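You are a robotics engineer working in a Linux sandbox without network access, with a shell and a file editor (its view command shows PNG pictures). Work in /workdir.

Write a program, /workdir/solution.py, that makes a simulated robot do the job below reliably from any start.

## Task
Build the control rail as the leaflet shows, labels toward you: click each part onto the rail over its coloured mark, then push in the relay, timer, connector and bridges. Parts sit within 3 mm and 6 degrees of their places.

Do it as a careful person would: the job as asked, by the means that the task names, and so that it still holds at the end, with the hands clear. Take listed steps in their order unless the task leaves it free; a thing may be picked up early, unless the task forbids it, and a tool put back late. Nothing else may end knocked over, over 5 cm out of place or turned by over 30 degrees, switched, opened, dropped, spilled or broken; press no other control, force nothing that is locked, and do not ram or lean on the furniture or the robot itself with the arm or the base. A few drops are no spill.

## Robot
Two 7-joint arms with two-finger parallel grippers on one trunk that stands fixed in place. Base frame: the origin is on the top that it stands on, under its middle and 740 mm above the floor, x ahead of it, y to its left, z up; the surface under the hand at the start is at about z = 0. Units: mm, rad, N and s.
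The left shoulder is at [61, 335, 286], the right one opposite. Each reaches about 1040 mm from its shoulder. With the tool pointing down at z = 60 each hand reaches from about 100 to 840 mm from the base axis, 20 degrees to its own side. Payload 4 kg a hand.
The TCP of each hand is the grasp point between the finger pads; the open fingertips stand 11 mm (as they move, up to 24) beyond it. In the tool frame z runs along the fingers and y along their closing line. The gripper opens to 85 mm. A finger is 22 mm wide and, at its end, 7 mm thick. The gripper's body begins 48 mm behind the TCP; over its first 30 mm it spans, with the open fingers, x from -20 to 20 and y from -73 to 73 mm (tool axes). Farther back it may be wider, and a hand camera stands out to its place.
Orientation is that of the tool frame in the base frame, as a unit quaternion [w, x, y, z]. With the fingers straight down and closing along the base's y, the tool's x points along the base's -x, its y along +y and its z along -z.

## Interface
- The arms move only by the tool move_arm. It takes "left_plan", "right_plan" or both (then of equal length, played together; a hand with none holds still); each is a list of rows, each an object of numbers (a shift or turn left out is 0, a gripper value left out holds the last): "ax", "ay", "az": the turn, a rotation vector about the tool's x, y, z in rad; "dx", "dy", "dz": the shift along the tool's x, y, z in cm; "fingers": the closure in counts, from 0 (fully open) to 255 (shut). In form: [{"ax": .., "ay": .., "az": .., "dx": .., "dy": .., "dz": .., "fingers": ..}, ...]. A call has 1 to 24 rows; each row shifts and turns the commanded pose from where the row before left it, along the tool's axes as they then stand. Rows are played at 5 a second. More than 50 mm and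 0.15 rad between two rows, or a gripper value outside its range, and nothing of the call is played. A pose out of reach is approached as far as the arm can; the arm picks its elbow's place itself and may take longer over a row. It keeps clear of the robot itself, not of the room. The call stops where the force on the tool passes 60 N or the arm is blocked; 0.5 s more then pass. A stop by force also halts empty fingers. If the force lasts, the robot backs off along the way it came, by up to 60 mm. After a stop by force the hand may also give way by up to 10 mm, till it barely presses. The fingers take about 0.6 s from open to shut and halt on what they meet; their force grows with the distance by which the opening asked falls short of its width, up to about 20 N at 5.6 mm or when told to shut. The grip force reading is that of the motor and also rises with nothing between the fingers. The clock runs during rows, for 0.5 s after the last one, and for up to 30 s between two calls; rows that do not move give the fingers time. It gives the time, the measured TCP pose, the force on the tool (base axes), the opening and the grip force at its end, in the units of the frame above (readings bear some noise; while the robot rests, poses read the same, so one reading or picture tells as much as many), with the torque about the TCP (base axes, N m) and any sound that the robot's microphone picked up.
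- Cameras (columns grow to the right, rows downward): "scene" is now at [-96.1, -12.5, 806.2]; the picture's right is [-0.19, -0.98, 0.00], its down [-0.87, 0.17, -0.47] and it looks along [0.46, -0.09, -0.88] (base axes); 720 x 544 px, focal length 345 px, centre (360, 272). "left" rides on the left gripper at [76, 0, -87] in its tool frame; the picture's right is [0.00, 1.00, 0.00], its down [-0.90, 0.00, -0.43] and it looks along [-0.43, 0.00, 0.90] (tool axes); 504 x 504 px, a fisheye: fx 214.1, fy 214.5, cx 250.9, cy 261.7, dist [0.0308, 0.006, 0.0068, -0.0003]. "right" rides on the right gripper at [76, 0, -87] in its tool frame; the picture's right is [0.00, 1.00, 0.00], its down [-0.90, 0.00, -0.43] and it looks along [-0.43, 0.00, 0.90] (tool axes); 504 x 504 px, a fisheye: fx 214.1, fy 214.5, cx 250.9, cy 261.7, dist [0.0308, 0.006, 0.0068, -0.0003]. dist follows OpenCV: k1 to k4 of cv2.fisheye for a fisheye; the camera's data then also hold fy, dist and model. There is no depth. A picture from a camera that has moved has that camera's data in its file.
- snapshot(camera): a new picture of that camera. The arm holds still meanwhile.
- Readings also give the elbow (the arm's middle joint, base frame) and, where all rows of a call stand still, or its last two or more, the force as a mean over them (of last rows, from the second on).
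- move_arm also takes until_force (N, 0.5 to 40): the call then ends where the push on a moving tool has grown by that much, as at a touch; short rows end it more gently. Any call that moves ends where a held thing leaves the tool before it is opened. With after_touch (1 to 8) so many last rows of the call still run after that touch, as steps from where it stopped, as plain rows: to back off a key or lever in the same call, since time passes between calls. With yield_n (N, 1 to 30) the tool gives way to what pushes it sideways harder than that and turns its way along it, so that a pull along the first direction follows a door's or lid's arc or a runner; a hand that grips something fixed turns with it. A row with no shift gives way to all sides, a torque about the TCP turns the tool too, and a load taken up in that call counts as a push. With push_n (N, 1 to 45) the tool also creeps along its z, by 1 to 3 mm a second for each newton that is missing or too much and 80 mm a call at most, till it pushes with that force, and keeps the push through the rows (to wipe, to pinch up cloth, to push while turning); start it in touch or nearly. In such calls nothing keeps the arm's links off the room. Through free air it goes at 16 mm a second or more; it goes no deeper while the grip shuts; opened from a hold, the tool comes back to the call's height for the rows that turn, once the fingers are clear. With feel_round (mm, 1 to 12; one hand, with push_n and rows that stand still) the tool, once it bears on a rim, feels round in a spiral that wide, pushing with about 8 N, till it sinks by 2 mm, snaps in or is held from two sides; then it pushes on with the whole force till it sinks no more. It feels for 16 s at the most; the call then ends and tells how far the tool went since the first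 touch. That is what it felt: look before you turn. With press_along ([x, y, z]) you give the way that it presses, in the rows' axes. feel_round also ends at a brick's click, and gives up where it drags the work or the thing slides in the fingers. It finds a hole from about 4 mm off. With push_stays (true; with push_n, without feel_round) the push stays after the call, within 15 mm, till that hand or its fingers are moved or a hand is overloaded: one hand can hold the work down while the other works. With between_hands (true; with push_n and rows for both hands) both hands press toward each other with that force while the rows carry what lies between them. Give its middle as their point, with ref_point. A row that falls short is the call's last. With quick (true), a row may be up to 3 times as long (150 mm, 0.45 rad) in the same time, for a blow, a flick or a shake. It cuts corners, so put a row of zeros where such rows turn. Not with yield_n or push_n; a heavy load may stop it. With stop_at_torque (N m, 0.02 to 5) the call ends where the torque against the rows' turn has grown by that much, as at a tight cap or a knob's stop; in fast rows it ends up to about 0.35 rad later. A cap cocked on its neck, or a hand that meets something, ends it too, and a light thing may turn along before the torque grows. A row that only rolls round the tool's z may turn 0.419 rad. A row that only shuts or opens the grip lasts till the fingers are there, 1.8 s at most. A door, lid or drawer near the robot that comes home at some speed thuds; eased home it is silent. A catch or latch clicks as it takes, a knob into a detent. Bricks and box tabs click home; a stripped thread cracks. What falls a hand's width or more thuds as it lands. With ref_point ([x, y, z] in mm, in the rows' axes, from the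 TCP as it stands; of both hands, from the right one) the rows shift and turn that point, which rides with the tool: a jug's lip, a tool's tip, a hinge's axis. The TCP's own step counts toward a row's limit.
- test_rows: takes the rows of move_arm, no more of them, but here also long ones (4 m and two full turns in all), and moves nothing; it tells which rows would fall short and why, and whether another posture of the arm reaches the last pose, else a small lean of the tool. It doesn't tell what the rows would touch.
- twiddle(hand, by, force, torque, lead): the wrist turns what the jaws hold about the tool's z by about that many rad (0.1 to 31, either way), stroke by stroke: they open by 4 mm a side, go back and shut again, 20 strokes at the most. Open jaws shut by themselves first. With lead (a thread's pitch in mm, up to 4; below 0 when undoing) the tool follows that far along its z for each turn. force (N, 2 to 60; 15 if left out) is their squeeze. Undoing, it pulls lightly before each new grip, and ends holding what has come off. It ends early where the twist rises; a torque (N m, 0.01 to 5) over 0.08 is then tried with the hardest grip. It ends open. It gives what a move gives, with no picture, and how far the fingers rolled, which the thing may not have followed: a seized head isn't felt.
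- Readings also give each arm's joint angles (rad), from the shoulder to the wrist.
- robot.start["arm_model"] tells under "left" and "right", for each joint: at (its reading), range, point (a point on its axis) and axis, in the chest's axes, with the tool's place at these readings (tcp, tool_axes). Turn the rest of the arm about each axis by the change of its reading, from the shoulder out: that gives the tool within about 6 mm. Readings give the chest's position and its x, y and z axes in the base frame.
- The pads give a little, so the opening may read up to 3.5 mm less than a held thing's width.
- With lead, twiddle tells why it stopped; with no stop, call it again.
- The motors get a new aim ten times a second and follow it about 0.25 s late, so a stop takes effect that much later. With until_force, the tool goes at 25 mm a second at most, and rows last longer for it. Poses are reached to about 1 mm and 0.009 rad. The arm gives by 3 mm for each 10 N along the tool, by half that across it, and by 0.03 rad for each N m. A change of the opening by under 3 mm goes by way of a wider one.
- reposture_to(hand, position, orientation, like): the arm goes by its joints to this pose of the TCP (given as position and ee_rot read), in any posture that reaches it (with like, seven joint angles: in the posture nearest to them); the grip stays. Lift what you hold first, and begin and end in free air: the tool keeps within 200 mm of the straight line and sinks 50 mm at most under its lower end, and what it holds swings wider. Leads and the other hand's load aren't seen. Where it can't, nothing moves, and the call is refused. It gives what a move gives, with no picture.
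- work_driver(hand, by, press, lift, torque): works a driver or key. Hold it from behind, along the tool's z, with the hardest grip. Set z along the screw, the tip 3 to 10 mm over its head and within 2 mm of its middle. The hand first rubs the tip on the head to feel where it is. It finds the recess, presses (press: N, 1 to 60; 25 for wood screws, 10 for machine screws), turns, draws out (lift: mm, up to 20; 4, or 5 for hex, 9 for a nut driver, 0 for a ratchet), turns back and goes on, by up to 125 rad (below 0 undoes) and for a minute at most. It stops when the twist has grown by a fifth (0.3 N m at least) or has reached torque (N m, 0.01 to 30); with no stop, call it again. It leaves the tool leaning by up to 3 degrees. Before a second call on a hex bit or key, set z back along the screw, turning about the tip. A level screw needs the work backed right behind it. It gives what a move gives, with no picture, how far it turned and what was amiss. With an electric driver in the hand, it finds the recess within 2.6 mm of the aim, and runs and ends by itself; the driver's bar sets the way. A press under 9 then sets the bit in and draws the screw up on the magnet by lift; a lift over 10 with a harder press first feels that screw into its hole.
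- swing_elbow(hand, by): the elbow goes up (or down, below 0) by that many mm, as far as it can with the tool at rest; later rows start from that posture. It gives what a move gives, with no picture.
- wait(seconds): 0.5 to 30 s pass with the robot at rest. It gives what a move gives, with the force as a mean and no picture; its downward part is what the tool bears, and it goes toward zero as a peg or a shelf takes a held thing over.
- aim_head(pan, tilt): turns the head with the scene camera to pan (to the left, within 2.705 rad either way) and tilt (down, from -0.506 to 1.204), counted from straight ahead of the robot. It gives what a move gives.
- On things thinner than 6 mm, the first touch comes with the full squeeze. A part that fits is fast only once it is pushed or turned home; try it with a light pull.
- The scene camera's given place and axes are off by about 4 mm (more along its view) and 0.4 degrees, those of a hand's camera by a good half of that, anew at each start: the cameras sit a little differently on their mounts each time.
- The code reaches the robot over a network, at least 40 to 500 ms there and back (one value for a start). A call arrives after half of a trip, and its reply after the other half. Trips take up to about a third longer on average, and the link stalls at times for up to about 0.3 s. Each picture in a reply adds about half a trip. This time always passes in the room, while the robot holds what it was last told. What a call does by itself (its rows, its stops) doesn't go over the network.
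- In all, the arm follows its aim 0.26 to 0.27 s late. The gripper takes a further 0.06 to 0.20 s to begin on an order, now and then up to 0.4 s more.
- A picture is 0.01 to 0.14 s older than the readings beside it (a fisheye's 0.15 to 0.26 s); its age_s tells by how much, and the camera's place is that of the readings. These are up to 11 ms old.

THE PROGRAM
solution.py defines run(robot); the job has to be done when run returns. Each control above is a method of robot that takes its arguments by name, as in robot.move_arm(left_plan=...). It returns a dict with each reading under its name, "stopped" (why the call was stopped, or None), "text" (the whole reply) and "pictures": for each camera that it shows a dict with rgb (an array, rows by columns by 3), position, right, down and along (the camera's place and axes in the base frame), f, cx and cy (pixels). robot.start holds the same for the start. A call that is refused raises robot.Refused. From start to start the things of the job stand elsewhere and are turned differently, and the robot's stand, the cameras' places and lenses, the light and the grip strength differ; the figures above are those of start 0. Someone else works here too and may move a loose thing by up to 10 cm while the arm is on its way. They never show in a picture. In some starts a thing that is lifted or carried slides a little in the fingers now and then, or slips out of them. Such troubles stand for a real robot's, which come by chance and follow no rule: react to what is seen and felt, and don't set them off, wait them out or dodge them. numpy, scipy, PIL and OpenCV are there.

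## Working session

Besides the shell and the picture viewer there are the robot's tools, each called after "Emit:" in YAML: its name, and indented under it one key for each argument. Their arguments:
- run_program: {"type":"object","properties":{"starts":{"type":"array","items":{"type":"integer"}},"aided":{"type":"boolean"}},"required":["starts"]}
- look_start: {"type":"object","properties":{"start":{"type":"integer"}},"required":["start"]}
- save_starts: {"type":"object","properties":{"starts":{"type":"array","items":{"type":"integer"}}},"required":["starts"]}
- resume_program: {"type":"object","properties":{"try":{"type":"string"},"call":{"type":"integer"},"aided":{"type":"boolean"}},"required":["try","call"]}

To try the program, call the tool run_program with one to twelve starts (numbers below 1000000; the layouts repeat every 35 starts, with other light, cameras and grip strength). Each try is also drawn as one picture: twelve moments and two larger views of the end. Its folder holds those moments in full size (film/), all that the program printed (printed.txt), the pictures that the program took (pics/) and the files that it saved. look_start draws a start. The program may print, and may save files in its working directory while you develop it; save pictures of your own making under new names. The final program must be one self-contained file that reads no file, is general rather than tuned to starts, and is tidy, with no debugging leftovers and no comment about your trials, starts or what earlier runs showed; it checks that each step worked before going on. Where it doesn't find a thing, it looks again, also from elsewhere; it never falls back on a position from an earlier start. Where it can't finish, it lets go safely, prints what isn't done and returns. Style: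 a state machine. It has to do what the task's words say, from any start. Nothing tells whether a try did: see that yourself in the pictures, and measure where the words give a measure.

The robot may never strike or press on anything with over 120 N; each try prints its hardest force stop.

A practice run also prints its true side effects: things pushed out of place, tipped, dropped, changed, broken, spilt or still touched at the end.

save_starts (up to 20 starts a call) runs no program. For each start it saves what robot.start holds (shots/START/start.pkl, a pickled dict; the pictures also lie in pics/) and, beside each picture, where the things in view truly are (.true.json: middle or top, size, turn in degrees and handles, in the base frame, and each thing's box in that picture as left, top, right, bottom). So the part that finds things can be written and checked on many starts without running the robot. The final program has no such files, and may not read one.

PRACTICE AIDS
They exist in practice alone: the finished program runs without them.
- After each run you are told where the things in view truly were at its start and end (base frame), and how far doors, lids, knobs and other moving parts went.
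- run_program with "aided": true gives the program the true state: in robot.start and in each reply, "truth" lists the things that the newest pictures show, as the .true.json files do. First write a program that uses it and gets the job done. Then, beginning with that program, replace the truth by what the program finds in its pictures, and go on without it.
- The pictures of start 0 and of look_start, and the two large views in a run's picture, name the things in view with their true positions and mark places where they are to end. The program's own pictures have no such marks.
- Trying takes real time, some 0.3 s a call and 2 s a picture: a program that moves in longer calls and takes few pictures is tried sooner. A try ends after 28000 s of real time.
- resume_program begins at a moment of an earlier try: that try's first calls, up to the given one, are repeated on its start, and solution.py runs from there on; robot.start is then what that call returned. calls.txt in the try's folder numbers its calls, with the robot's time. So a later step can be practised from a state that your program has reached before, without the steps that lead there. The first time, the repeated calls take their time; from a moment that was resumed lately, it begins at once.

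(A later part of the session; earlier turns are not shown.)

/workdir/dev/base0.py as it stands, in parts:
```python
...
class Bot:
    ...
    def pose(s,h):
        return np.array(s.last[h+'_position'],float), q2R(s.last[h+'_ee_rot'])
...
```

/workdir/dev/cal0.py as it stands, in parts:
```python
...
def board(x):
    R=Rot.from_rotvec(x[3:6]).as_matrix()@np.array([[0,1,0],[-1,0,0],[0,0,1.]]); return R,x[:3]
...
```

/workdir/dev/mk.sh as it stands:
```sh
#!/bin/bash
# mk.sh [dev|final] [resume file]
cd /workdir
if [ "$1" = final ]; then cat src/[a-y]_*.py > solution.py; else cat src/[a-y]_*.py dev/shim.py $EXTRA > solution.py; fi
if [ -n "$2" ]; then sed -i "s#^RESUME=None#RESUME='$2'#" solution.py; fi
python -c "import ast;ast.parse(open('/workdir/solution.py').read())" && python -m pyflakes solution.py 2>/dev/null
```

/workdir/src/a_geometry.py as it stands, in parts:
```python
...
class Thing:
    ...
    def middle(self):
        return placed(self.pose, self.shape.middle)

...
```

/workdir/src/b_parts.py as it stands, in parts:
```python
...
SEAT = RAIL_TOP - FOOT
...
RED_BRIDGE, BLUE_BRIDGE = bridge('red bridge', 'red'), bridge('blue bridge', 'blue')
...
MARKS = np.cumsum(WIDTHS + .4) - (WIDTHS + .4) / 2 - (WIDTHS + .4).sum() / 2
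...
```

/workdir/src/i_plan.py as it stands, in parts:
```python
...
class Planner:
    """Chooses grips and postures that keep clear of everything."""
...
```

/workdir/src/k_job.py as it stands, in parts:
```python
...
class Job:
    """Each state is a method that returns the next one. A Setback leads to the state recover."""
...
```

```bash
cd /workdir && cat > dev/force_drag3.py <<'EOF'


# Test hook: a red bridge lies against the left column; the program is to get it out. Ends after the first grasp.
Job.step = property(lambda self: 16)
Job.goal = property(lambda self: self.bench.board.pose @ pose((MARKS[4] + 6, 0, SEAT + 35)))
_plan2, _grasp2, HK = Job.plan, Job.grasp, dict(n=0)
def reds():
    return [(t['centre'], t['yaw'], t.get('tilt')) for t in ST['truth'] or [] if t['name'] == 'red bridge']
def plan(self):
    HK['n'] += 1
    if HK['n'] > 7:
        return self.let_go
    self.searches, self.pick = 3, None
    nxt = _plan2(self)
    p = self.pick
    print('plan', HK['n'], p and (p.purpose, p.arm.name, p.part.middle.round(1)), reds()[:1],
          [q.middle.round() for q in self.bench.loose if q.kind is RED_BRIDGE])
    return nxt
def grasp(self):
    _grasp2(self)
    print('grasped', self.arm.name, self.arm.gap)
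    return self.let_go
plan.__name__, grasp.__name__ = 'plan', 'grasp'
Job.plan, Job.grasp = plan, grasp
EOF
EXTRA=dev/force_drag3.py dev/mk.sh dev /workdir/runs/048_start3532/s0161.pkl; cat src/g_bench.py src/j_look.py
```

```text
# ------------------------------------------------------------------- what is where on the table

SURE = .42    # the support from which a find counts
BOARD_FLOORS, TRAY_FLOORS = [(BOARD_TOP, 0), (RAIL_TOP, 0)], [(TRAY_FLOOR, TRAY_TOP), (TRAY_TOP, 0)]


def rests(kind, usual):
    """The turns in which a kind lies on a level floor: the usual ones, or the rare ones."""
    faces = [np.eye(3), rot('x', 180), rot('y', 90), rot('x', 90), rot('y', -90), rot('x', -90)]
    for i, R in enumerate(faces[:4] if kind.two_way else faces):
        flat = abs(R[2]) @ kind.shape.size < kind.shape.size.min() + 1
        if usual == (flat or i == 0 and kind not in BRIDGES):
            yaws = np.arange(0, 180 if kind.two_way and i < 2 else 360, 6 if kind.shape.radius > 28 else 10)
            yield rot('z', yaws) @ R, abs(R[2]) @ kind.shape.size / 2


def leanings(kind):
    """Turns in coarse steps all round."""
    tilts = [rot('y', a) @ rot('z', b) for a in (35, 65, 115, 145) for b in range(0, 180 if kind.two_way else 360, 45)]
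    return np.concatenate([rot('z', np.arange(0, 360, 18)) @ R for R in tilts])


def best_views(views, place, blockers=(), count=3):
    """The views that show a place best, from different sides."""
    probes = place + np.array([(0, 0, 5), (16, 16, 5), (-16, 16, 5), (16, -16, 5), (-16, -16, 5)])
    ranks = {}
    for view in views:
        rank = length(view.eye - place) + length((view.eye - place)[:2])
        hidden = (~view.shows(probes, blockers)).sum() if rank < 850 else 5
        if hidden < 3:
            ranks[view] = rank + 120 * hidden
    chosen = []
    for view in sorted(ranks, key=ranks.get):
        if all(length(view.eye - other.eye) > 25 for other in chosen):
            chosen.append(view)
    return chosen[:count]


def climb(kind, T, patches, level):
    """Tilts and shifts a part for as long as the evidence for it grows."""
    turns = Rotation.from_rotvec(np.radians(list(itertools.product((-1, 0, 1), repeat=3))))
    best = -1e9
    for size, step in ((16, 2.5), (7, 1.3)):
        tilts = Rotation.from_rotvec(size * turns.as_rotvec()).as_matrix()
        for _ in range(4):
            (better, evidence), = sweep_shape(kind.shape, kind.paint, tilts @ T[:3, :3], placed(T, kind.shape.middle),
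                                              lattice(2 * step, step, 2 * step), patches, level)
            if evidence <= best:
                break
            T, best = better, evidence
    return T


def right_way_up(kind, T, views):
    """The pose of a block that stands on one of its ends, going by the marks on its top where near views show them."""
    over = pose(kind.shape.middle, rot('x', 180)) @ pose(-kind.shape.middle)
    upright = T if T[2, 2] > 0 else T @ over
    x, y, z = kind.shape.size
    face = placed(upright, grid(spaced(2.5 - x / 2, x / 2 - 2.5, 1), spaced(2.5 - y / 2, y / 2 - 2.5, 1), z))
    mottles = []
    for view in views:
        sight = view.eye - face.mean((0, 1))
        if length(sight) ** 3 < 290 ** 2 * sight[2] and view.shows(face.reshape(-1, 3)).all():
            colours = sample(view.rgb, view.project(face)).astype(float)
            detail = colours - cv2.GaussianBlur(colours, (0, 0), 3, borderType=cv2.BORDER_REFLECT)
            mottles.append(length(detail.std((0, 1))) / length(colours.mean((0, 1))))
    return T if not mottles else upright if max(mottles) > .04 else upright @ over


class Bench:
    """The table with the board, the trays, the leaflet and the parts."""

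    def __init__(self, table, board, trays, leaflet):
        self.board, self.trays = board, trays
        self.tall = room_bodies(table, leaflet)
        self.loose, self.fitted = [], []
        self.leads, self.refuted = [], []    # finds that are not sure, and finds that a closer look did not bear out
        (x0, x1), (y0, y1) = table
        self.cells = grid(np.arange(x0 + 15, x1 - 15, 5.), np.arange(y0 + 15, y1 - 15, 5.), 15.)

    @property
    def fixed(self):
        return [self.board] + self.trays + self.fitted

    def round_about(self, place, but=None):
        return [thing for thing in self.fixed + self.loose if thing is not but and thing.distance(place[None])[0] < 130]

    def balance(self, view):
        """Tells a view the bare table's colour in it."""
        points = self.cells[::4, ::4].reshape(-1, 3) * (1, 1, 0)
        points = points[np.argsort(length(points - view.eye))[:900]]
        for body in [self.board, self.tall[1]] + self.trays:
            points = points[body.shape.hull.distance(local(body.pose, points)) > 12]
        points = points[view.shows(points, self.tall[1:])][:400]
        if len(points) > 15:
            view.white = np.log(np.median(sample(view.rgb, view.project(points)), 0) + 6.)
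        return view

    def spots(self, views, least=.11):
        """Places with edges or colours that no known thing accounts for, the clearest first."""
        cells = self.cells.reshape(-1, 3)
        total, weight = np.zeros(len(cells)), np.full(len(cells), .15)
        for view in views:
            if view.cells is None:
                near = np.flatnonzero(length(cells - view.eye) < min(480, 2 * view.eye[2]))
                view.cells = near[view.shows(cells[near], self.tall[1:])]
                strength, direction = ridges(view.rgb)
                strength = np.maximum(strength - .3, 0)
                maps = np.dstack([strength, strength * np.cos(2 * direction), strength * np.sin(2 * direction),
                                  np.isin(colour_names(view.rgb, view.white), range(2, DIM))]) * view.free[..., None]
                view.signs = sample(cv2.GaussianBlur(maps, (0, 0), 2), view.project(cells[view.cells]))
            signs = np.zeros((len(cells), 4), np.float32)
            signs[view.cells] = view.signs
            for thing in self.fixed + self.loose:
                covered = Thing(thing.shape.hull, thing.pose).hides(view.eye, cells[view.cells], 4)
                signs[view.cells[covered], :3 if thing in self.trays else 4] = 0
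            signs = cv2.GaussianBlur(signs.reshape(len(self.cells), -1, 4), (0, 0), 2.2).reshape(-1, 4)[view.cells]
            corners = np.maximum(signs[:, 0] - length(signs[:, 1:3]), 0)
            share = np.minimum(330 / length(cells[view.cells] - view.eye), 1.2) ** 4
            total[view.cells] += share * np.sqrt(corners + .15 * signs[:, 3] ** 2)
            weight[view.cells] += share
        level = cv2.GaussianBlur((total / weight).reshape(self.cells.shape[:2]), (0, 0), 1.8).ravel()
        known = set(self.loose)
        while level.max() > least:
            place = cells[level.argmax()]
            yield place
            level[length(cells - place) < 27] = 0
            for part in set(self.loose) - known:
                near = np.flatnonzero(level > least)
                level[near[part.distance(cells[near]) < 28]] = 0
            known = set(self.loose)

    def floors(self, place, span):
        """The heights on which a part near a place may stand, each with the height that hides it."""
        found, bare = [], True
        for thing in [self.board] + self.trays:
            outside = (abs(local(thing.pose, place) - thing.shape.middle) - thing.shape.size / 2)[:2].max()
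            bare &= outside > -span
            if outside < 0:
                found += BOARD_FLOORS if thing is self.board else TRAY_FLOORS
        if abs(local(self.board.pose, place)[1]) < 20 and (BOARD_TOP, 0) in found:
            tops = {round(part.corners[:, 2].max()) for part in self.fitted if length((part.middle - place)[:2]) < 25}
            found += [(height, 0) for height in tops | {SEAT}]
        return [(0., 0.)] * bool(bare) + found

    def appraise(self, kind, T, views, patches, level, freedom, others):
        """Fits a part to the views; gives it with the evidence for it, or None if it cannot be so."""
        T, support = fit(kind.shape, T, views, others, freedom, (4, 2.5))
        if kind in BLOCKS and abs(T[2, 2]) > .9:
            T = right_way_up(kind, T, views)
        part = Part(kind, T)
        skin = placed(T, kind.shape.skin)
        room = gap_to(skin, np.zeros(len(skin)), self.fixed, skin[:, 2].min())
        room = gap_to(skin, np.full(len(skin), -12.), MAST + self.tall, room)
        colour = colour_match(kind, T, views, others)
        if not -3 < room < 3 or support < .3 or colour < (-.2 if kind.colour in ('plain', 'dark') else .25):
            return None
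        (_, score), = sweep_shape(kind.shape, kind.paint, T[None, :3, :3], part.middle, lattice(1, 1), patches, level)
        part.score, part.support = score * (.5 + support) * (1 if freedom is ON_PLANE else .9), support
        return part

    def identify(self, place, views, kinds, thorough=False, but=None):
        """The part of one of these kinds that the views show best near a place, or None."""
        others = self.round_about(place, but)
        patches = [Patch(view, place + UP * 5, 70) for view in views]
        for patch, tray in itertools.product(patches, self.trays):
            if tray.distance(place[None])[0] < 50:
                patch.discount(tray)
        present = np.mean([patch.colour_areas() for patch in patches], 0) > 25
        guesses = []
        for kind in kinds:
            if present[COLOURS.index('blue' if kind is SUPPLY and not thorough else kind.colour)]:
                shifts = lattice(12 if but else 8 + .55 * kind.shape.radius, 2.3)
                lying = [*rests(kind, True), *(rests(kind, False) if thorough else ())]
                for (floor, level), (turns, height) in itertools.product(self.floors(place, 25), lying):
                    middle = (*place[:2], floor + height)
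                    found = sweep_shape(kind.shape, kind.paint, turns, middle, shifts, patches, level, 2)
                    guesses += [(evidence, kind, T, level) for T, evidence in found]
        guesses.sort(key=lambda guess: -guess[0])
        guesses = [guess for guess in guesses if guess[0] > max(10, .5 * guesses[0][0])]
        parts = [self.appraise(kind, T, views, patches, level, ON_PLANE, others) for _, kind, T, level in guesses[:6]]
        if thorough and guesses:
            _, kind, T, _ = guesses[0]
            middle = placed(T, kind.shape.middle)
            level = max(level for _, level in self.floors(middle, 0))
            starts = sweep_shape(kind.shape, kind.paint, leanings(kind), middle, lattice(8, 2.6, 8), patches, level, 5)
            for T in [T for T, _ in starts] + [T for _, other, T, _ in guesses[:3] if other is kind]:
                better = climb(kind, T, patches, level)
                parts.append(self.appraise(kind, better, views, patches, level, ANY_WAY, others))
        return max(filter(None, parts), key=lambda part: part.score, default=None)

    def confirm(self, part, views):
        """Tells whether the views show a loose part about where it was, and corrects its pose."""
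        others = self.round_about(part.middle, part)
        patches = [Patch(view, part.middle, 70) for view in views]
        level = max(level for _, level in self.floors(part.middle, 0))
        turns = rot('z', np.arange(-12, 13, 4)) @ part.pose[:3, :3]
        (near, _), = sweep_shape(part.shape, part.kind.paint, turns, part.middle, lattice(8, 1.3), patches, level)
        guesses = [part.pose, near] + [near @ pose(R=rot('z', 180))] * (not part.kind.two_way)
        finds = [self.appraise(part.kind, T, views, patches, level, ON_PLANE, others) for T in guesses]
        if not any(found and found.support > .52 for found in finds):
            finds.append(self.identify(part.middle, views, [part.kind], but=part))
        best = max(filter(None, finds), key=lambda found: found.score, default=None)
        if best is None or best.support < SURE - .04 or best.score < 20:
            return False
        part.pose, part.score, part.support = best.pose, best.score, best.support
        return True

    def follow_board(self, views, held=()):
        """Tells whether the views show the board, and corrects its pose."""
        reach = (8, 5, 2.5, 2)
        T, support = fit(BOARD, self.board.pose, views, [*self.fitted, *self.loose, *held], reach=reach)
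        guesses = [find_board(view) for view in views if support < .5]
        finds = [fit(BOARD, guess, views, held, reach=reach) for guess in guesses if guess is not None]
        T, support = max(finds + [(T, support)], key=lambda found: found[1])
        if support > .45:
            for part in self.fitted:
                part.pose = T @ inv(self.board.pose) @ part.pose
            self.board.pose = T
        return support > .45

    def review(self, views):
        """Brings what is known up to date with new views, where they show it."""
        seen = best_views(views, self.board.middle, self.tall[1:])
        if seen:
            self.follow_board(seen)
        for tray in self.trays:
            seen = best_views(views, tray.middle, self.tall[1:])
            T, support = fit(tray.shape, tray.pose, seen, self.loose, reach=(8, 5, 2.5))
            if len(seen) > 1 and support < .45:
                T, support = find_tray(tray.shape, tray.pose, seen, 110, 30)
            tray.pose = T if support > .45 else tray.pose
        for part in self.loose + self.leads:
            seen = best_views(views, part.middle, self.tall[1:])
            if len(seen) > 1 and (part in self.leads or not self.confirm(part, seen)):
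                (self.leads if part in self.leads else self.loose).remove(part)

    def missing(self):
        """The kinds of the kit's parts that are not accounted for."""
        return list(Counter(KIT) - Counter(part.kind for part in self.loose + self.fitted))

    def faint_spots(self, views):
        return self.spots(views, .06)

    def pockets(self, _):
        return [placed(tray.pose, (x, y, 15)) for tray in self.trays for x, y, _, _ in POCKETS[TRAYS.index(tray.shape)]]

    def tops(self, _):
        return [p for thing in [self.board] + self.trays for p in placed(thing.pose, grid(*(
            spaced(a, b, 36) for a, b in thing.shape.bounds.T[:2]), 15).reshape(-1, 3))]

    def find_parts(self, views, rounds):
        """Adds the missing parts that the views show. Each round names places, kinds and thoroughness."""
        for places, kinds, thorough in rounds:
            for place in places(views) if set(kinds) & set(self.missing()) else ():
                wanted = [kind for kind in self.missing() if kind in kinds]
                if not wanted:
                    break
                seen = best_views(views, place, self.tall[1:])
                if seen and all(part.distance(place[None])[0] > 6 for part in self.loose):
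                    part = self.identify(place, seen, wanted, thorough=thorough)
                    if part and not thorough and (part.support < .52 or part.kind in BRIDGES and part.middle[2] > 6):
                        part = self.identify(part.middle, best_views(views, part.middle, self.tall[1:]) or seen, wanted,
                                             thorough=part.kind in BRIDGES) or part
                    if part and self.doubts(part) < (3 if part.support > SURE + .08 else 2):
                        self.admit(part)

    def doubts(self, part):
        """How often the same find was not borne out."""
        return sum(other.kind is part.kind and length(other.middle - part.middle) < 6 for other in self.refuted)

    def refute(self, part):
        """Notes that a find was not borne out, and tells how often that was so."""
        self.refuted.append(Part(part.kind, part.pose))
        return self.doubts(part)

    def admit(self, part):
        """Takes up a find in place of weaker ones in the same space; a weak one is only a lead."""
        sure = bool(part.support > SURE and part.score > 25)
        skin = placed(part.pose, part.shape.skin)
        rivals = [other for other in self.loose + self.leads
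                  if other.distance(skin).min() < -3 or length(other.middle - part.middle) < 8]
        if all((sure, part.score) > (other in self.loose, other.score) for other in rivals):
            self.loose = [other for other in self.loose if other not in rivals] + [part] * sure
            self.leads = [other for other in self.leads if other not in rivals] + [part] * (not sure)


# -------------------------------------------------------------------------------------- looking

class Lookout:
    """Takes the hands' cameras to where they are needed, and measures with them."""

    def __init__(self, rig, bench):
        self.rig, self.bench = rig, bench
        self.field = None    # a view with open fingers, to tell what a camera would see

    def look(self, arm):
        return self.bench.balance(self.rig.look(arm))

    def visit(self, arm, T):
        """The view from a tool pose, or None if the arm cannot get there."""
        try:
            if arm.gap < 80:
                self.rig.grip(arm, 85)
            self.rig.travel(arm, T)
            self.rig.rest(arm)
        except Setback:
            return None
        return self.look(arm)

    def calibrate(self, arm, twist):
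        """Finds how an arm's camera sits, by looking at the board from three sides. Gives the views, or none."""
        board, views = self.bench.board, []
        side = heading(board.middle - arm.shoulder) + twist
        for turn in (90, 180, 270)[::1 if arm.joints[6] * arm.signs[6] > 0 else -1]:
            poses = [facing_down(board.pose[:3, 3] + UP * 112, side + turn + more) @ pose((-back, 0, 0))
                     for more in (0, 25, -25, 50, -50) for back in (45, 10, -40)]
            tries = (self.visit(arm, T) for T in poses if self.rig.best_posture(arm, T, hand_balls(85), 20))
            views += itertools.islice(filter(None, itertools.islice(tries, 3)), 1)
        guesses = [T for T in map(find_board, views) if T is not None]
        if len(views) < 2 or not guesses:
            return []
        guess = pose(np.mean(guesses, 0)[:3, 3], Rotation.from_matrix(np.array(guesses)[:, :3, :3]).mean().as_matrix())
        mount, T, support = max((calibrate(views, start) for start in (guess, board.pose)), key=lambda found: found[2])
        if support < .68:
            return []
        arm.mount, board.pose, self.field = mount, T, views[0]
        for view in views:
            view.pose = view.given @ mount
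        return views

    def viewpoints(self, cells, height, wanted, shift):
        """Arms with tool poses from which each of the cells is seen often enough."""
        rig, field = self.rig, self.field
        camera = inv(field.tool) @ field.given
        blockers = rig.room[1:] + MAST + [arm.column for arm in rig.arms]
        lo, hi = cells.min(0) - 70 + shift, cells.max(0) + 100
        options = []
        for eye in grid(np.arange(lo[0], hi[0], 80), np.arange(lo[1], hi[1], 80), height - CAMERA[2]).reshape(-1, 3):
            near = np.flatnonzero(length(cells - eye) < 1.4 * eye[2])
            for body in blockers:
                near = near[~body.hides(eye, cells[near])]
            for arm, turn in itertools.product(rig.arms, (90, 180, 270)):
                T = facing_down(eye, heading(eye - arm.shoulder) + turn) @ pose(-CAMERA)
                if len(near) and 200 < length((T[:3, 3] - arm.shoulder)[:2]) < 680:
                    covered = near[sample(field.free, field.project(cells[near], T @ camera)) > 0]
                    worth = (1 if turn == 180 else .85) * (.7 if eye[1] * np.sign(arm.shoulder[1]) < -30 else 1)
                    options.append((arm, T, covered, worth * (1.3 - .3 * length(cells[covered] - eye) / eye[2])))
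        chosen, lacking = [], np.full(len(cells), wanted)
        while options:
            gains = [worth @ lacking[covered] for _, _, covered, worth in options]
            if max(gains) < 3:
                break
            arm, T, covered, _ = options.pop(int(np.argmax(gains)))
            if rig.best_posture(arm, T, hand_balls(85), 25):
                lacking[covered] = np.maximum(lacking[covered] - 1, 0)
                chosen.append((arm, T))
                options = [option for option in options if length((option[1] @ camera - T @ camera)[:3, 3]) > 50]
        return chosen

    def scan(self, place, radius, height, wanted=2, shift=0.):
        """Views of the table within a radius of a place."""
        cells = self.bench.cells[3::7, 3::7] if radius > 100 else self.bench.cells[::3, ::3]
        cells = cells[(length((cells - place)[..., :2]) < radius) & (cells[..., 0] > -95)]
        for body in self.rig.room + MAST + [arm.column for arm in self.rig.arms]:
            cells = cells[body.distance(cells) > 5]
        views, plan = [], self.viewpoints(cells, height, wanted, shift) if len(cells) else []
        for arm in self.rig.arms[::-1]:
            poses = [T for other, T in plan if other is arm]
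            while poses:
                ways = [abs(self.rig.best_posture(arm, T, hand_balls(85))[0] - arm.joints).max() for T in poses]
                views.append(self.visit(arm, poses.pop(int(np.argmin(ways)))))
        return list(filter(None, views))

    def find_load(self, arm, view):
        """The held part in the tool frame as a view shows it, which is only across the line of sight."""
        part, (x, y, z) = arm.held, arm.tool[:3, :3].T
        across = unit(np.cross(y, part.middle - view.eye))
        freedom = np.array([[*across, 0, 0, 0], [*y, 0, 0, 0], [0, 0, 0, *y]])
        turns = Rotation.from_rotvec(np.outer(np.radians(np.arange(-36, 37, 3)), y)).as_matrix() @ part.pose[:3, :3]
        (slid, _), = sweep_shape(part.shape, part.kind.paint, turns, part.middle, lattice(12, 1.)[:, :2] @ (x, z),
                                 [Patch(view, part.middle, 70)])
        finds = [fit(part.shape, T, [view], self.bench.fitted, freedom, (3, 2), .3) for T in (part.pose, slid)]
        T, support = finds[finds[1][1] > finds[0][1] + .08]
        seen = Part(part.kind, inv(arm.tool) @ T)
        seen.support = support
        return seen
```

Emit:
resume_program:
  try: "048_start3532"
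  call: 161
  aided: true

```text
start 3532: the program ran to its end; ended at 373 s after 19 calls; force stops 0; side effects: none; picture: runs/052_start3532/film.png
truly, at the start (base frame, mm): red bridge middle [142.0, 259.0, 5.0], turned -50.0 degrees; red bridge middle [415.0, 77.0, 5.0], turned 66.0 degrees; blue bridge middle [400.0, 138.0, 5.0], turned 94.0 degrees; power supply middle [471.0, -336.0, 28.0], turned 62.0 degrees; circuit breaker middle [319.0, -376.0, 36.0], turned -95.0 degrees; black relay socket middle [164.0, -123.0, 14.0], turned 61.0 degrees; teal timer socket middle [486.0, -442.0, 14.0], turned 58.0 degrees; grey rail terminal middle [215.0, 403.0, 23.0], turned 147.0 degrees; grey rail terminal middle [103.0, 88.0, 23.0], turned 38.0 degrees; grey rail terminal middle [559.0, 294.0, 23.0], turned 159.0 degrees; grey rail terminal middle [430.0, -4.0, 23.0], turned 18.0 degrees; blue rail terminal middle [387.0, 424.0, 23.0], turned -105.0 degrees; blue rail terminal middle [460.0, 235.0, 23.0], turned -176.0 degrees; green rail terminal middle [145.0, 198.0, 23.0], turned 108.0 degrees; green rail terminal middle [178.0, 79.0, 23.0], turned 50.0 degrees; end stop middle [143.0, 308.0, 19.0], turned -118.0 degrees
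truly, at the end (base frame, mm): red bridge middle [98.0, 295.0, 5.0], turned -51.0 degrees; red bridge middle [415.0, 77.0, 5.0], turned 66.0 degrees; blue bridge middle [400.0, 138.0, 5.0], turned 94.0 degrees; black relay socket middle [164.0, -123.0, 14.0], turned 61.0 degrees; teal timer socket middle [486.0, -442.0, 14.0], turned 58.0 degrees; grey rail terminal middle [215.0, 403.0, 23.0], turned 147.0 degrees; grey rail terminal middle [103.0, 88.0, 23.0], turned 38.0 degrees; grey rail terminal middle [559.0, 294.0, 23.0], turned 159.0 degrees; grey rail terminal middle [430.0, -4.0, 23.0], turned 18.0 degrees; blue rail terminal middle [387.0, 424.0, 23.0], turned -105.0 degrees; blue rail terminal middle [460.0, 235.0, 23.0], turned -176.0 degrees; green rail terminal middle [145.0, 198.0, 23.0], turned 108.0 degrees; green rail terminal middle [178.0, 79.0, 23.0], turned 50.0 degrees; end stop middle [141.0, 307.0, 19.0], turned -117.0 degrees; orange relay middle [427.0, -107.0, 18.0], turned 149.0 degrees; yellow timer middle [192.0, -30.0, 18.0], turned -127.0 degrees
plan 1 ('set_down', 'right', array([143.2, 308.1,  18.8])) [([98.0, 295.0, 5.0], -51.0, 90)] [array([ 99., 295.,   4.])]
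grasped right 10.2
Not done: not fitted: power supply, breaker, black socket, teal socket, grey terminal, grey terminal, grey terminal, grey terminal, blue terminal, blue terminal, green terminal, green terminal, end stop, relay, timer, connector, red bridge, blue bridge; the red bridge is off its mark.
sim 373 s, cpu 2 s, calls 180, views 1
```

```bash
cd /workdir && cat >> dev/force_drag3.py <<'EOF'
_pick = Planner.pick
Planner.pick = lambda self, parts, goal, aside=False: None if aside else _pick(self, parts, goal)
EOF
EXTRA=dev/force_drag3.py dev/mk.sh dev /workdir/runs/048_start3532/s0161.pkl
```

```text
(no output)
```

Emit:
resume_program:
  try: "048_start3532"
  call: 161
  aided: true

```text
start 3532: the program ran to its end; ended at 786 s after 179 calls; force stops 0; side effects: none; picture: runs/053_start3532/film.png
truly, at the start (base frame, mm): red bridge middle [142.0, 259.0, 5.0], turned -50.0 degrees; red bridge middle [415.0, 77.0, 5.0], turned 66.0 degrees; blue bridge middle [400.0, 138.0, 5.0], turned 94.0 degrees; power supply middle [471.0, -336.0, 28.0], turned 62.0 degrees; circuit breaker middle [319.0, -376.0, 36.0], turned -95.0 degrees; black relay socket middle [164.0, -123.0, 14.0], turned 61.0 degrees; teal timer socket middle [486.0, -442.0, 14.0], turned 58.0 degrees; grey rail terminal middle [215.0, 403.0, 23.0], turned 147.0 degrees; grey rail terminal middle [103.0, 88.0, 23.0], turned 38.0 degrees; grey rail terminal middle [559.0, 294.0, 23.0], turned 159.0 degrees; grey rail terminal middle [430.0, -4.0, 23.0], turned 18.0 degrees; blue rail terminal middle [387.0, 424.0, 23.0], turned -105.0 degrees; blue rail terminal middle [460.0, 235.0, 23.0], turned -176.0 degrees; green rail terminal middle [145.0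, 198.0, 23.0], turned 108.0 degrees; green rail terminal middle [178.0, 79.0, 23.0], turned 50.0 degrees; end stop middle [143.0, 308.0, 19.0], turned -118.0 degrees
truly, at the end (base frame, mm): red bridge middle [90.0, 294.0, 5.0], turned -38.0 degrees; red bridge middle [415.0, 77.0, 5.0], turned 66.0 degrees; blue bridge middle [400.0, 138.0, 5.0], turned 94.0 degrees; power supply middle [471.0, -336.0, 28.0], turned 62.0 degrees; circuit breaker middle [319.0, -376.0, 36.0], turned -95.0 degrees; black relay socket middle [164.0, -123.0, 14.0], turned 61.0 degrees; teal timer socket middle [486.0, -442.0, 14.0], turned 58.0 degrees; grey rail terminal middle [215.0, 403.0, 23.0], turned 147.0 degrees; grey rail terminal middle [103.0, 88.0, 23.0], turned 38.0 degrees; grey rail terminal middle [559.0, 294.0, 23.0], turned 159.0 degrees; grey rail terminal middle [430.0, -4.0, 23.0], turned 18.0 degrees; blue rail terminal middle [387.0, 424.0, 23.0], turned -105.0 degrees; blue rail terminal middle [460.0, 235.0, 23.0], turned -176.0 degrees; green rail terminal middle [145.0, 198.0, 23.0], turned 108.0 degrees; green rail terminal middle [178.0, 79.0, 23.0], turned 50.0 degrees; end stop middle [143.0, 308.0, 19.0], turned -118.0 degrees
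plan 1 ('drag', 'left', array([ 98.6, 295.1,   4.2])) [([98.0, 295.0, 5.0], -51.0, 90)] [array([ 99., 295.,   4.])]
plan 2 ('drag', 'left', array([ 95.9, 294.4,   4.2])) [([96.0, 294.0, 5.0], -48.0, 90)] [array([ 96., 294.,   4.])]
plan 3 ('drag', 'right', array([ 94.2, 292.5,   4.2])) [([90.0, 294.0, 5.0], -38.0, 90)] [array([ 94., 293.,   4.])]
plan 247: there is no way to pick up the red bridge
plan 271: there is no way to pick up the red bridge
plan 294: there is no way to pick up the red bridge
plan 317: there is no way to pick up the red bridge
Not done: not fitted: power supply, breaker, black socket, teal socket, grey terminal, grey terminal, grey terminal, grey terminal, blue terminal, blue terminal, green terminal, green terminal, end stop, relay, timer, connector, red bridge, blue bridge; the red bridge is off its mark.
sim 786 s, cpu 75 s, calls 340, views 39
```

```bash
cd /workdir && cp -r src bak_src_drag && cp bak_src_0815/*.py src/ && dev/mk.sh final; cmp solution.py final_v3.py && echo "solution.py is v3" && cat dev/endsheet.py dev/plugs.py && df -h /workdir | tail -1
```

```text
solution.py is v3
"""endsheet.py RUNPREFIX : last hand picture of each try, cropped round the rail"""
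import sys,glob,json,os,cv2,numpy as np
ims=[]
for r in sorted(glob.glob('/workdir/runs/%s_*'%sys.argv[1])):
    f=max((p for p in glob.glob(r+'/pics/*.png') if 'scene' not in p),key=lambda p:int(os.path.basename(p).split('_')[0]))
    c=json.load(open(f[:-4]+'.json')); im=cv2.imread(f)
    E=np.array(c['position']); A=np.array([c['right'],c['down'],c['along']])
    # tool z is about straight down: the tcp lies 76 mm ahead of the camera
    fwd=A[2].copy(); fwd[2]=0; fwd/=np.linalg.norm(fwd); tcp=E+76*fwd
    P=np.array([tcp[0],tcp[1]+70,45.])
    z=P-E; D=np.linalg.norm(z); z/=D; x=np.array([0,-1.,0]); x-=z*(x@z); x/=np.linalg.norm(x); y=np.cross(z,x)
    W,H=520,250; k=280/W
    u,v=np.meshgrid((np.arange(W)-W/2)*k,(np.arange(H)-H/2)*k)
    R=(P+u[...,None]*x+v[...,None]*y-E)@A.T
    rr=np.hypot(R[...,0],R[...,1]); a=np.arctan2(rr,R[...,2]); d=c['dist']; a2=a*a
    s=a*(1+a2*(d[0]+a2*(d[1]+a2*(d[2]+a2*d[3]))))/rr
    o=cv2.remap(im,(R[...,0]*s*c['f']+c['cx']).astype('f4'),(R[...,1]*s*c['fy']+c['cy']).astype('f4'),cv2.INTER_CUBIC)
    o=(255*np.clip(o/255*1.4,0,1)**.8).astype('u1'); cv2.putText(o,os.path.basename(r),(3,14),0,.5,(0,255,255),1,cv2.LINE_AA); ims.append(o)
while len(ims)%3: ims.append(ims[0]*0)
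cv2.imwrite('/workdir/v/end.png',np.vstack([np.hstack(ims[i:i+3]) for i in range(0,len(ims),3)]))
"""plugs.py RUNPREFIX... : relay, timer, connector against their places, from the last open-handed views over the rail"""
import sys; ARGS=sys.argv[1:]
exec(open('/workdir/dev/dv.py').read())
CAM=pose(CAMERA,Rotation.from_matrix(np.array([[0,1,0],[-.9,0,-.43],[-.43,0,.9]]).T).as_matrix())
def load(f):
    c=json.load(open(f[:-4]+'.json')); c['rgb']=cv2.imread(f)[...,::-1]; g=View(c).given
    v=View(c,np.eye(4),g@inv(CAM),85.); v.name=f[:-4].split('_')[-1]; return v
rail=[pose((m,0,SEAT)) for m in MARKS]
allp=list(zip(ON_RAIL,rail))+[(k,pose(np.mean([rail[i][:3,3] for i in h],0)+s)) for k,h,s in PLUGS]
res=[]; KEEP={}
for r in sorted(sum([glob.glob('/workdir/runs/%s*'%a) for a in ARGS],[])):
    if not os.path.exists(r+'/calls.txt'): continue
    calls=[l.split()[3] for l in open(r+'/calls.txt')]+['reposture_to']
    snaps=[i for i,c in enumerate(calls) if c=='snapshot']
    pics=sorted((p for p in glob.glob(r+'/pics/*.png') if int(os.path.basename(p).split('_')[0])),key=lambda p:int(os.path.basename(p).split('_')[0]))
    M={}
    for n in('left','right'):
        C=[load(p) for p in pics if n in p][:3] if 0 else [load(p) for p in [p for p in pics if p.endswith(n+'.png')][:3]]
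        M[n],B0,_=max((calibrate(C,b) for b in map(find_board,C) if b is not None),key=lambda x:x[2])
    V=[load(p) for i,p in list(zip(snaps,pics))[-60:] if set(calls[i-10:i])=={'move_arm'}]
    V=[v for v in V if v.tool[2,2]<-.98 and 100<v.tool[2,3]<145 and abs(local(B0,v.tool[:3,3])[1])<25][-6:]
    for v in V: v.pose=v.given@M[v.name]
    parts=[Part(k,B0@T) for k,T in allp]; B,_=fit(BOARD,B0,V,parts,reach=(5,2.5,2)); parts=[Part(k,B@T) for k,T in allp]
    out=[]; row=[]
    for n,p in enumerate(parts[13:17]):
        W=[v for v in V[n:] if colour_match(p.kind,p.pose,[v],[o for o in parts if o is not p])>.2]; T,s=fit(p.shape,p.pose,W,[o for o in parts if o is not p],ANY_WAY,(4,2.5,2),.1)
        d=local(p.pose,placed(T,p.shape.middle))-p.shape.middle; a=angle_of(inv(p.pose)@T)
        out.append('%s %.1fmm dz%+.1f %4.1fdeg s%.2f n%d'%(p.kind.name[:5],length(d),d[2],a,s,len(W))); row.append((length(d),a))
    res.append(row); KEEP[r]=(V,parts); print(os.path.basename(r)[9:],len(V),' | '.join(out))
res=np.array(res); print('median',np.median(res,0).tolist()); print('worst',res.max(0).round(1).tolist())
/dev/vda        252G  5.0G   77G   7% /
```

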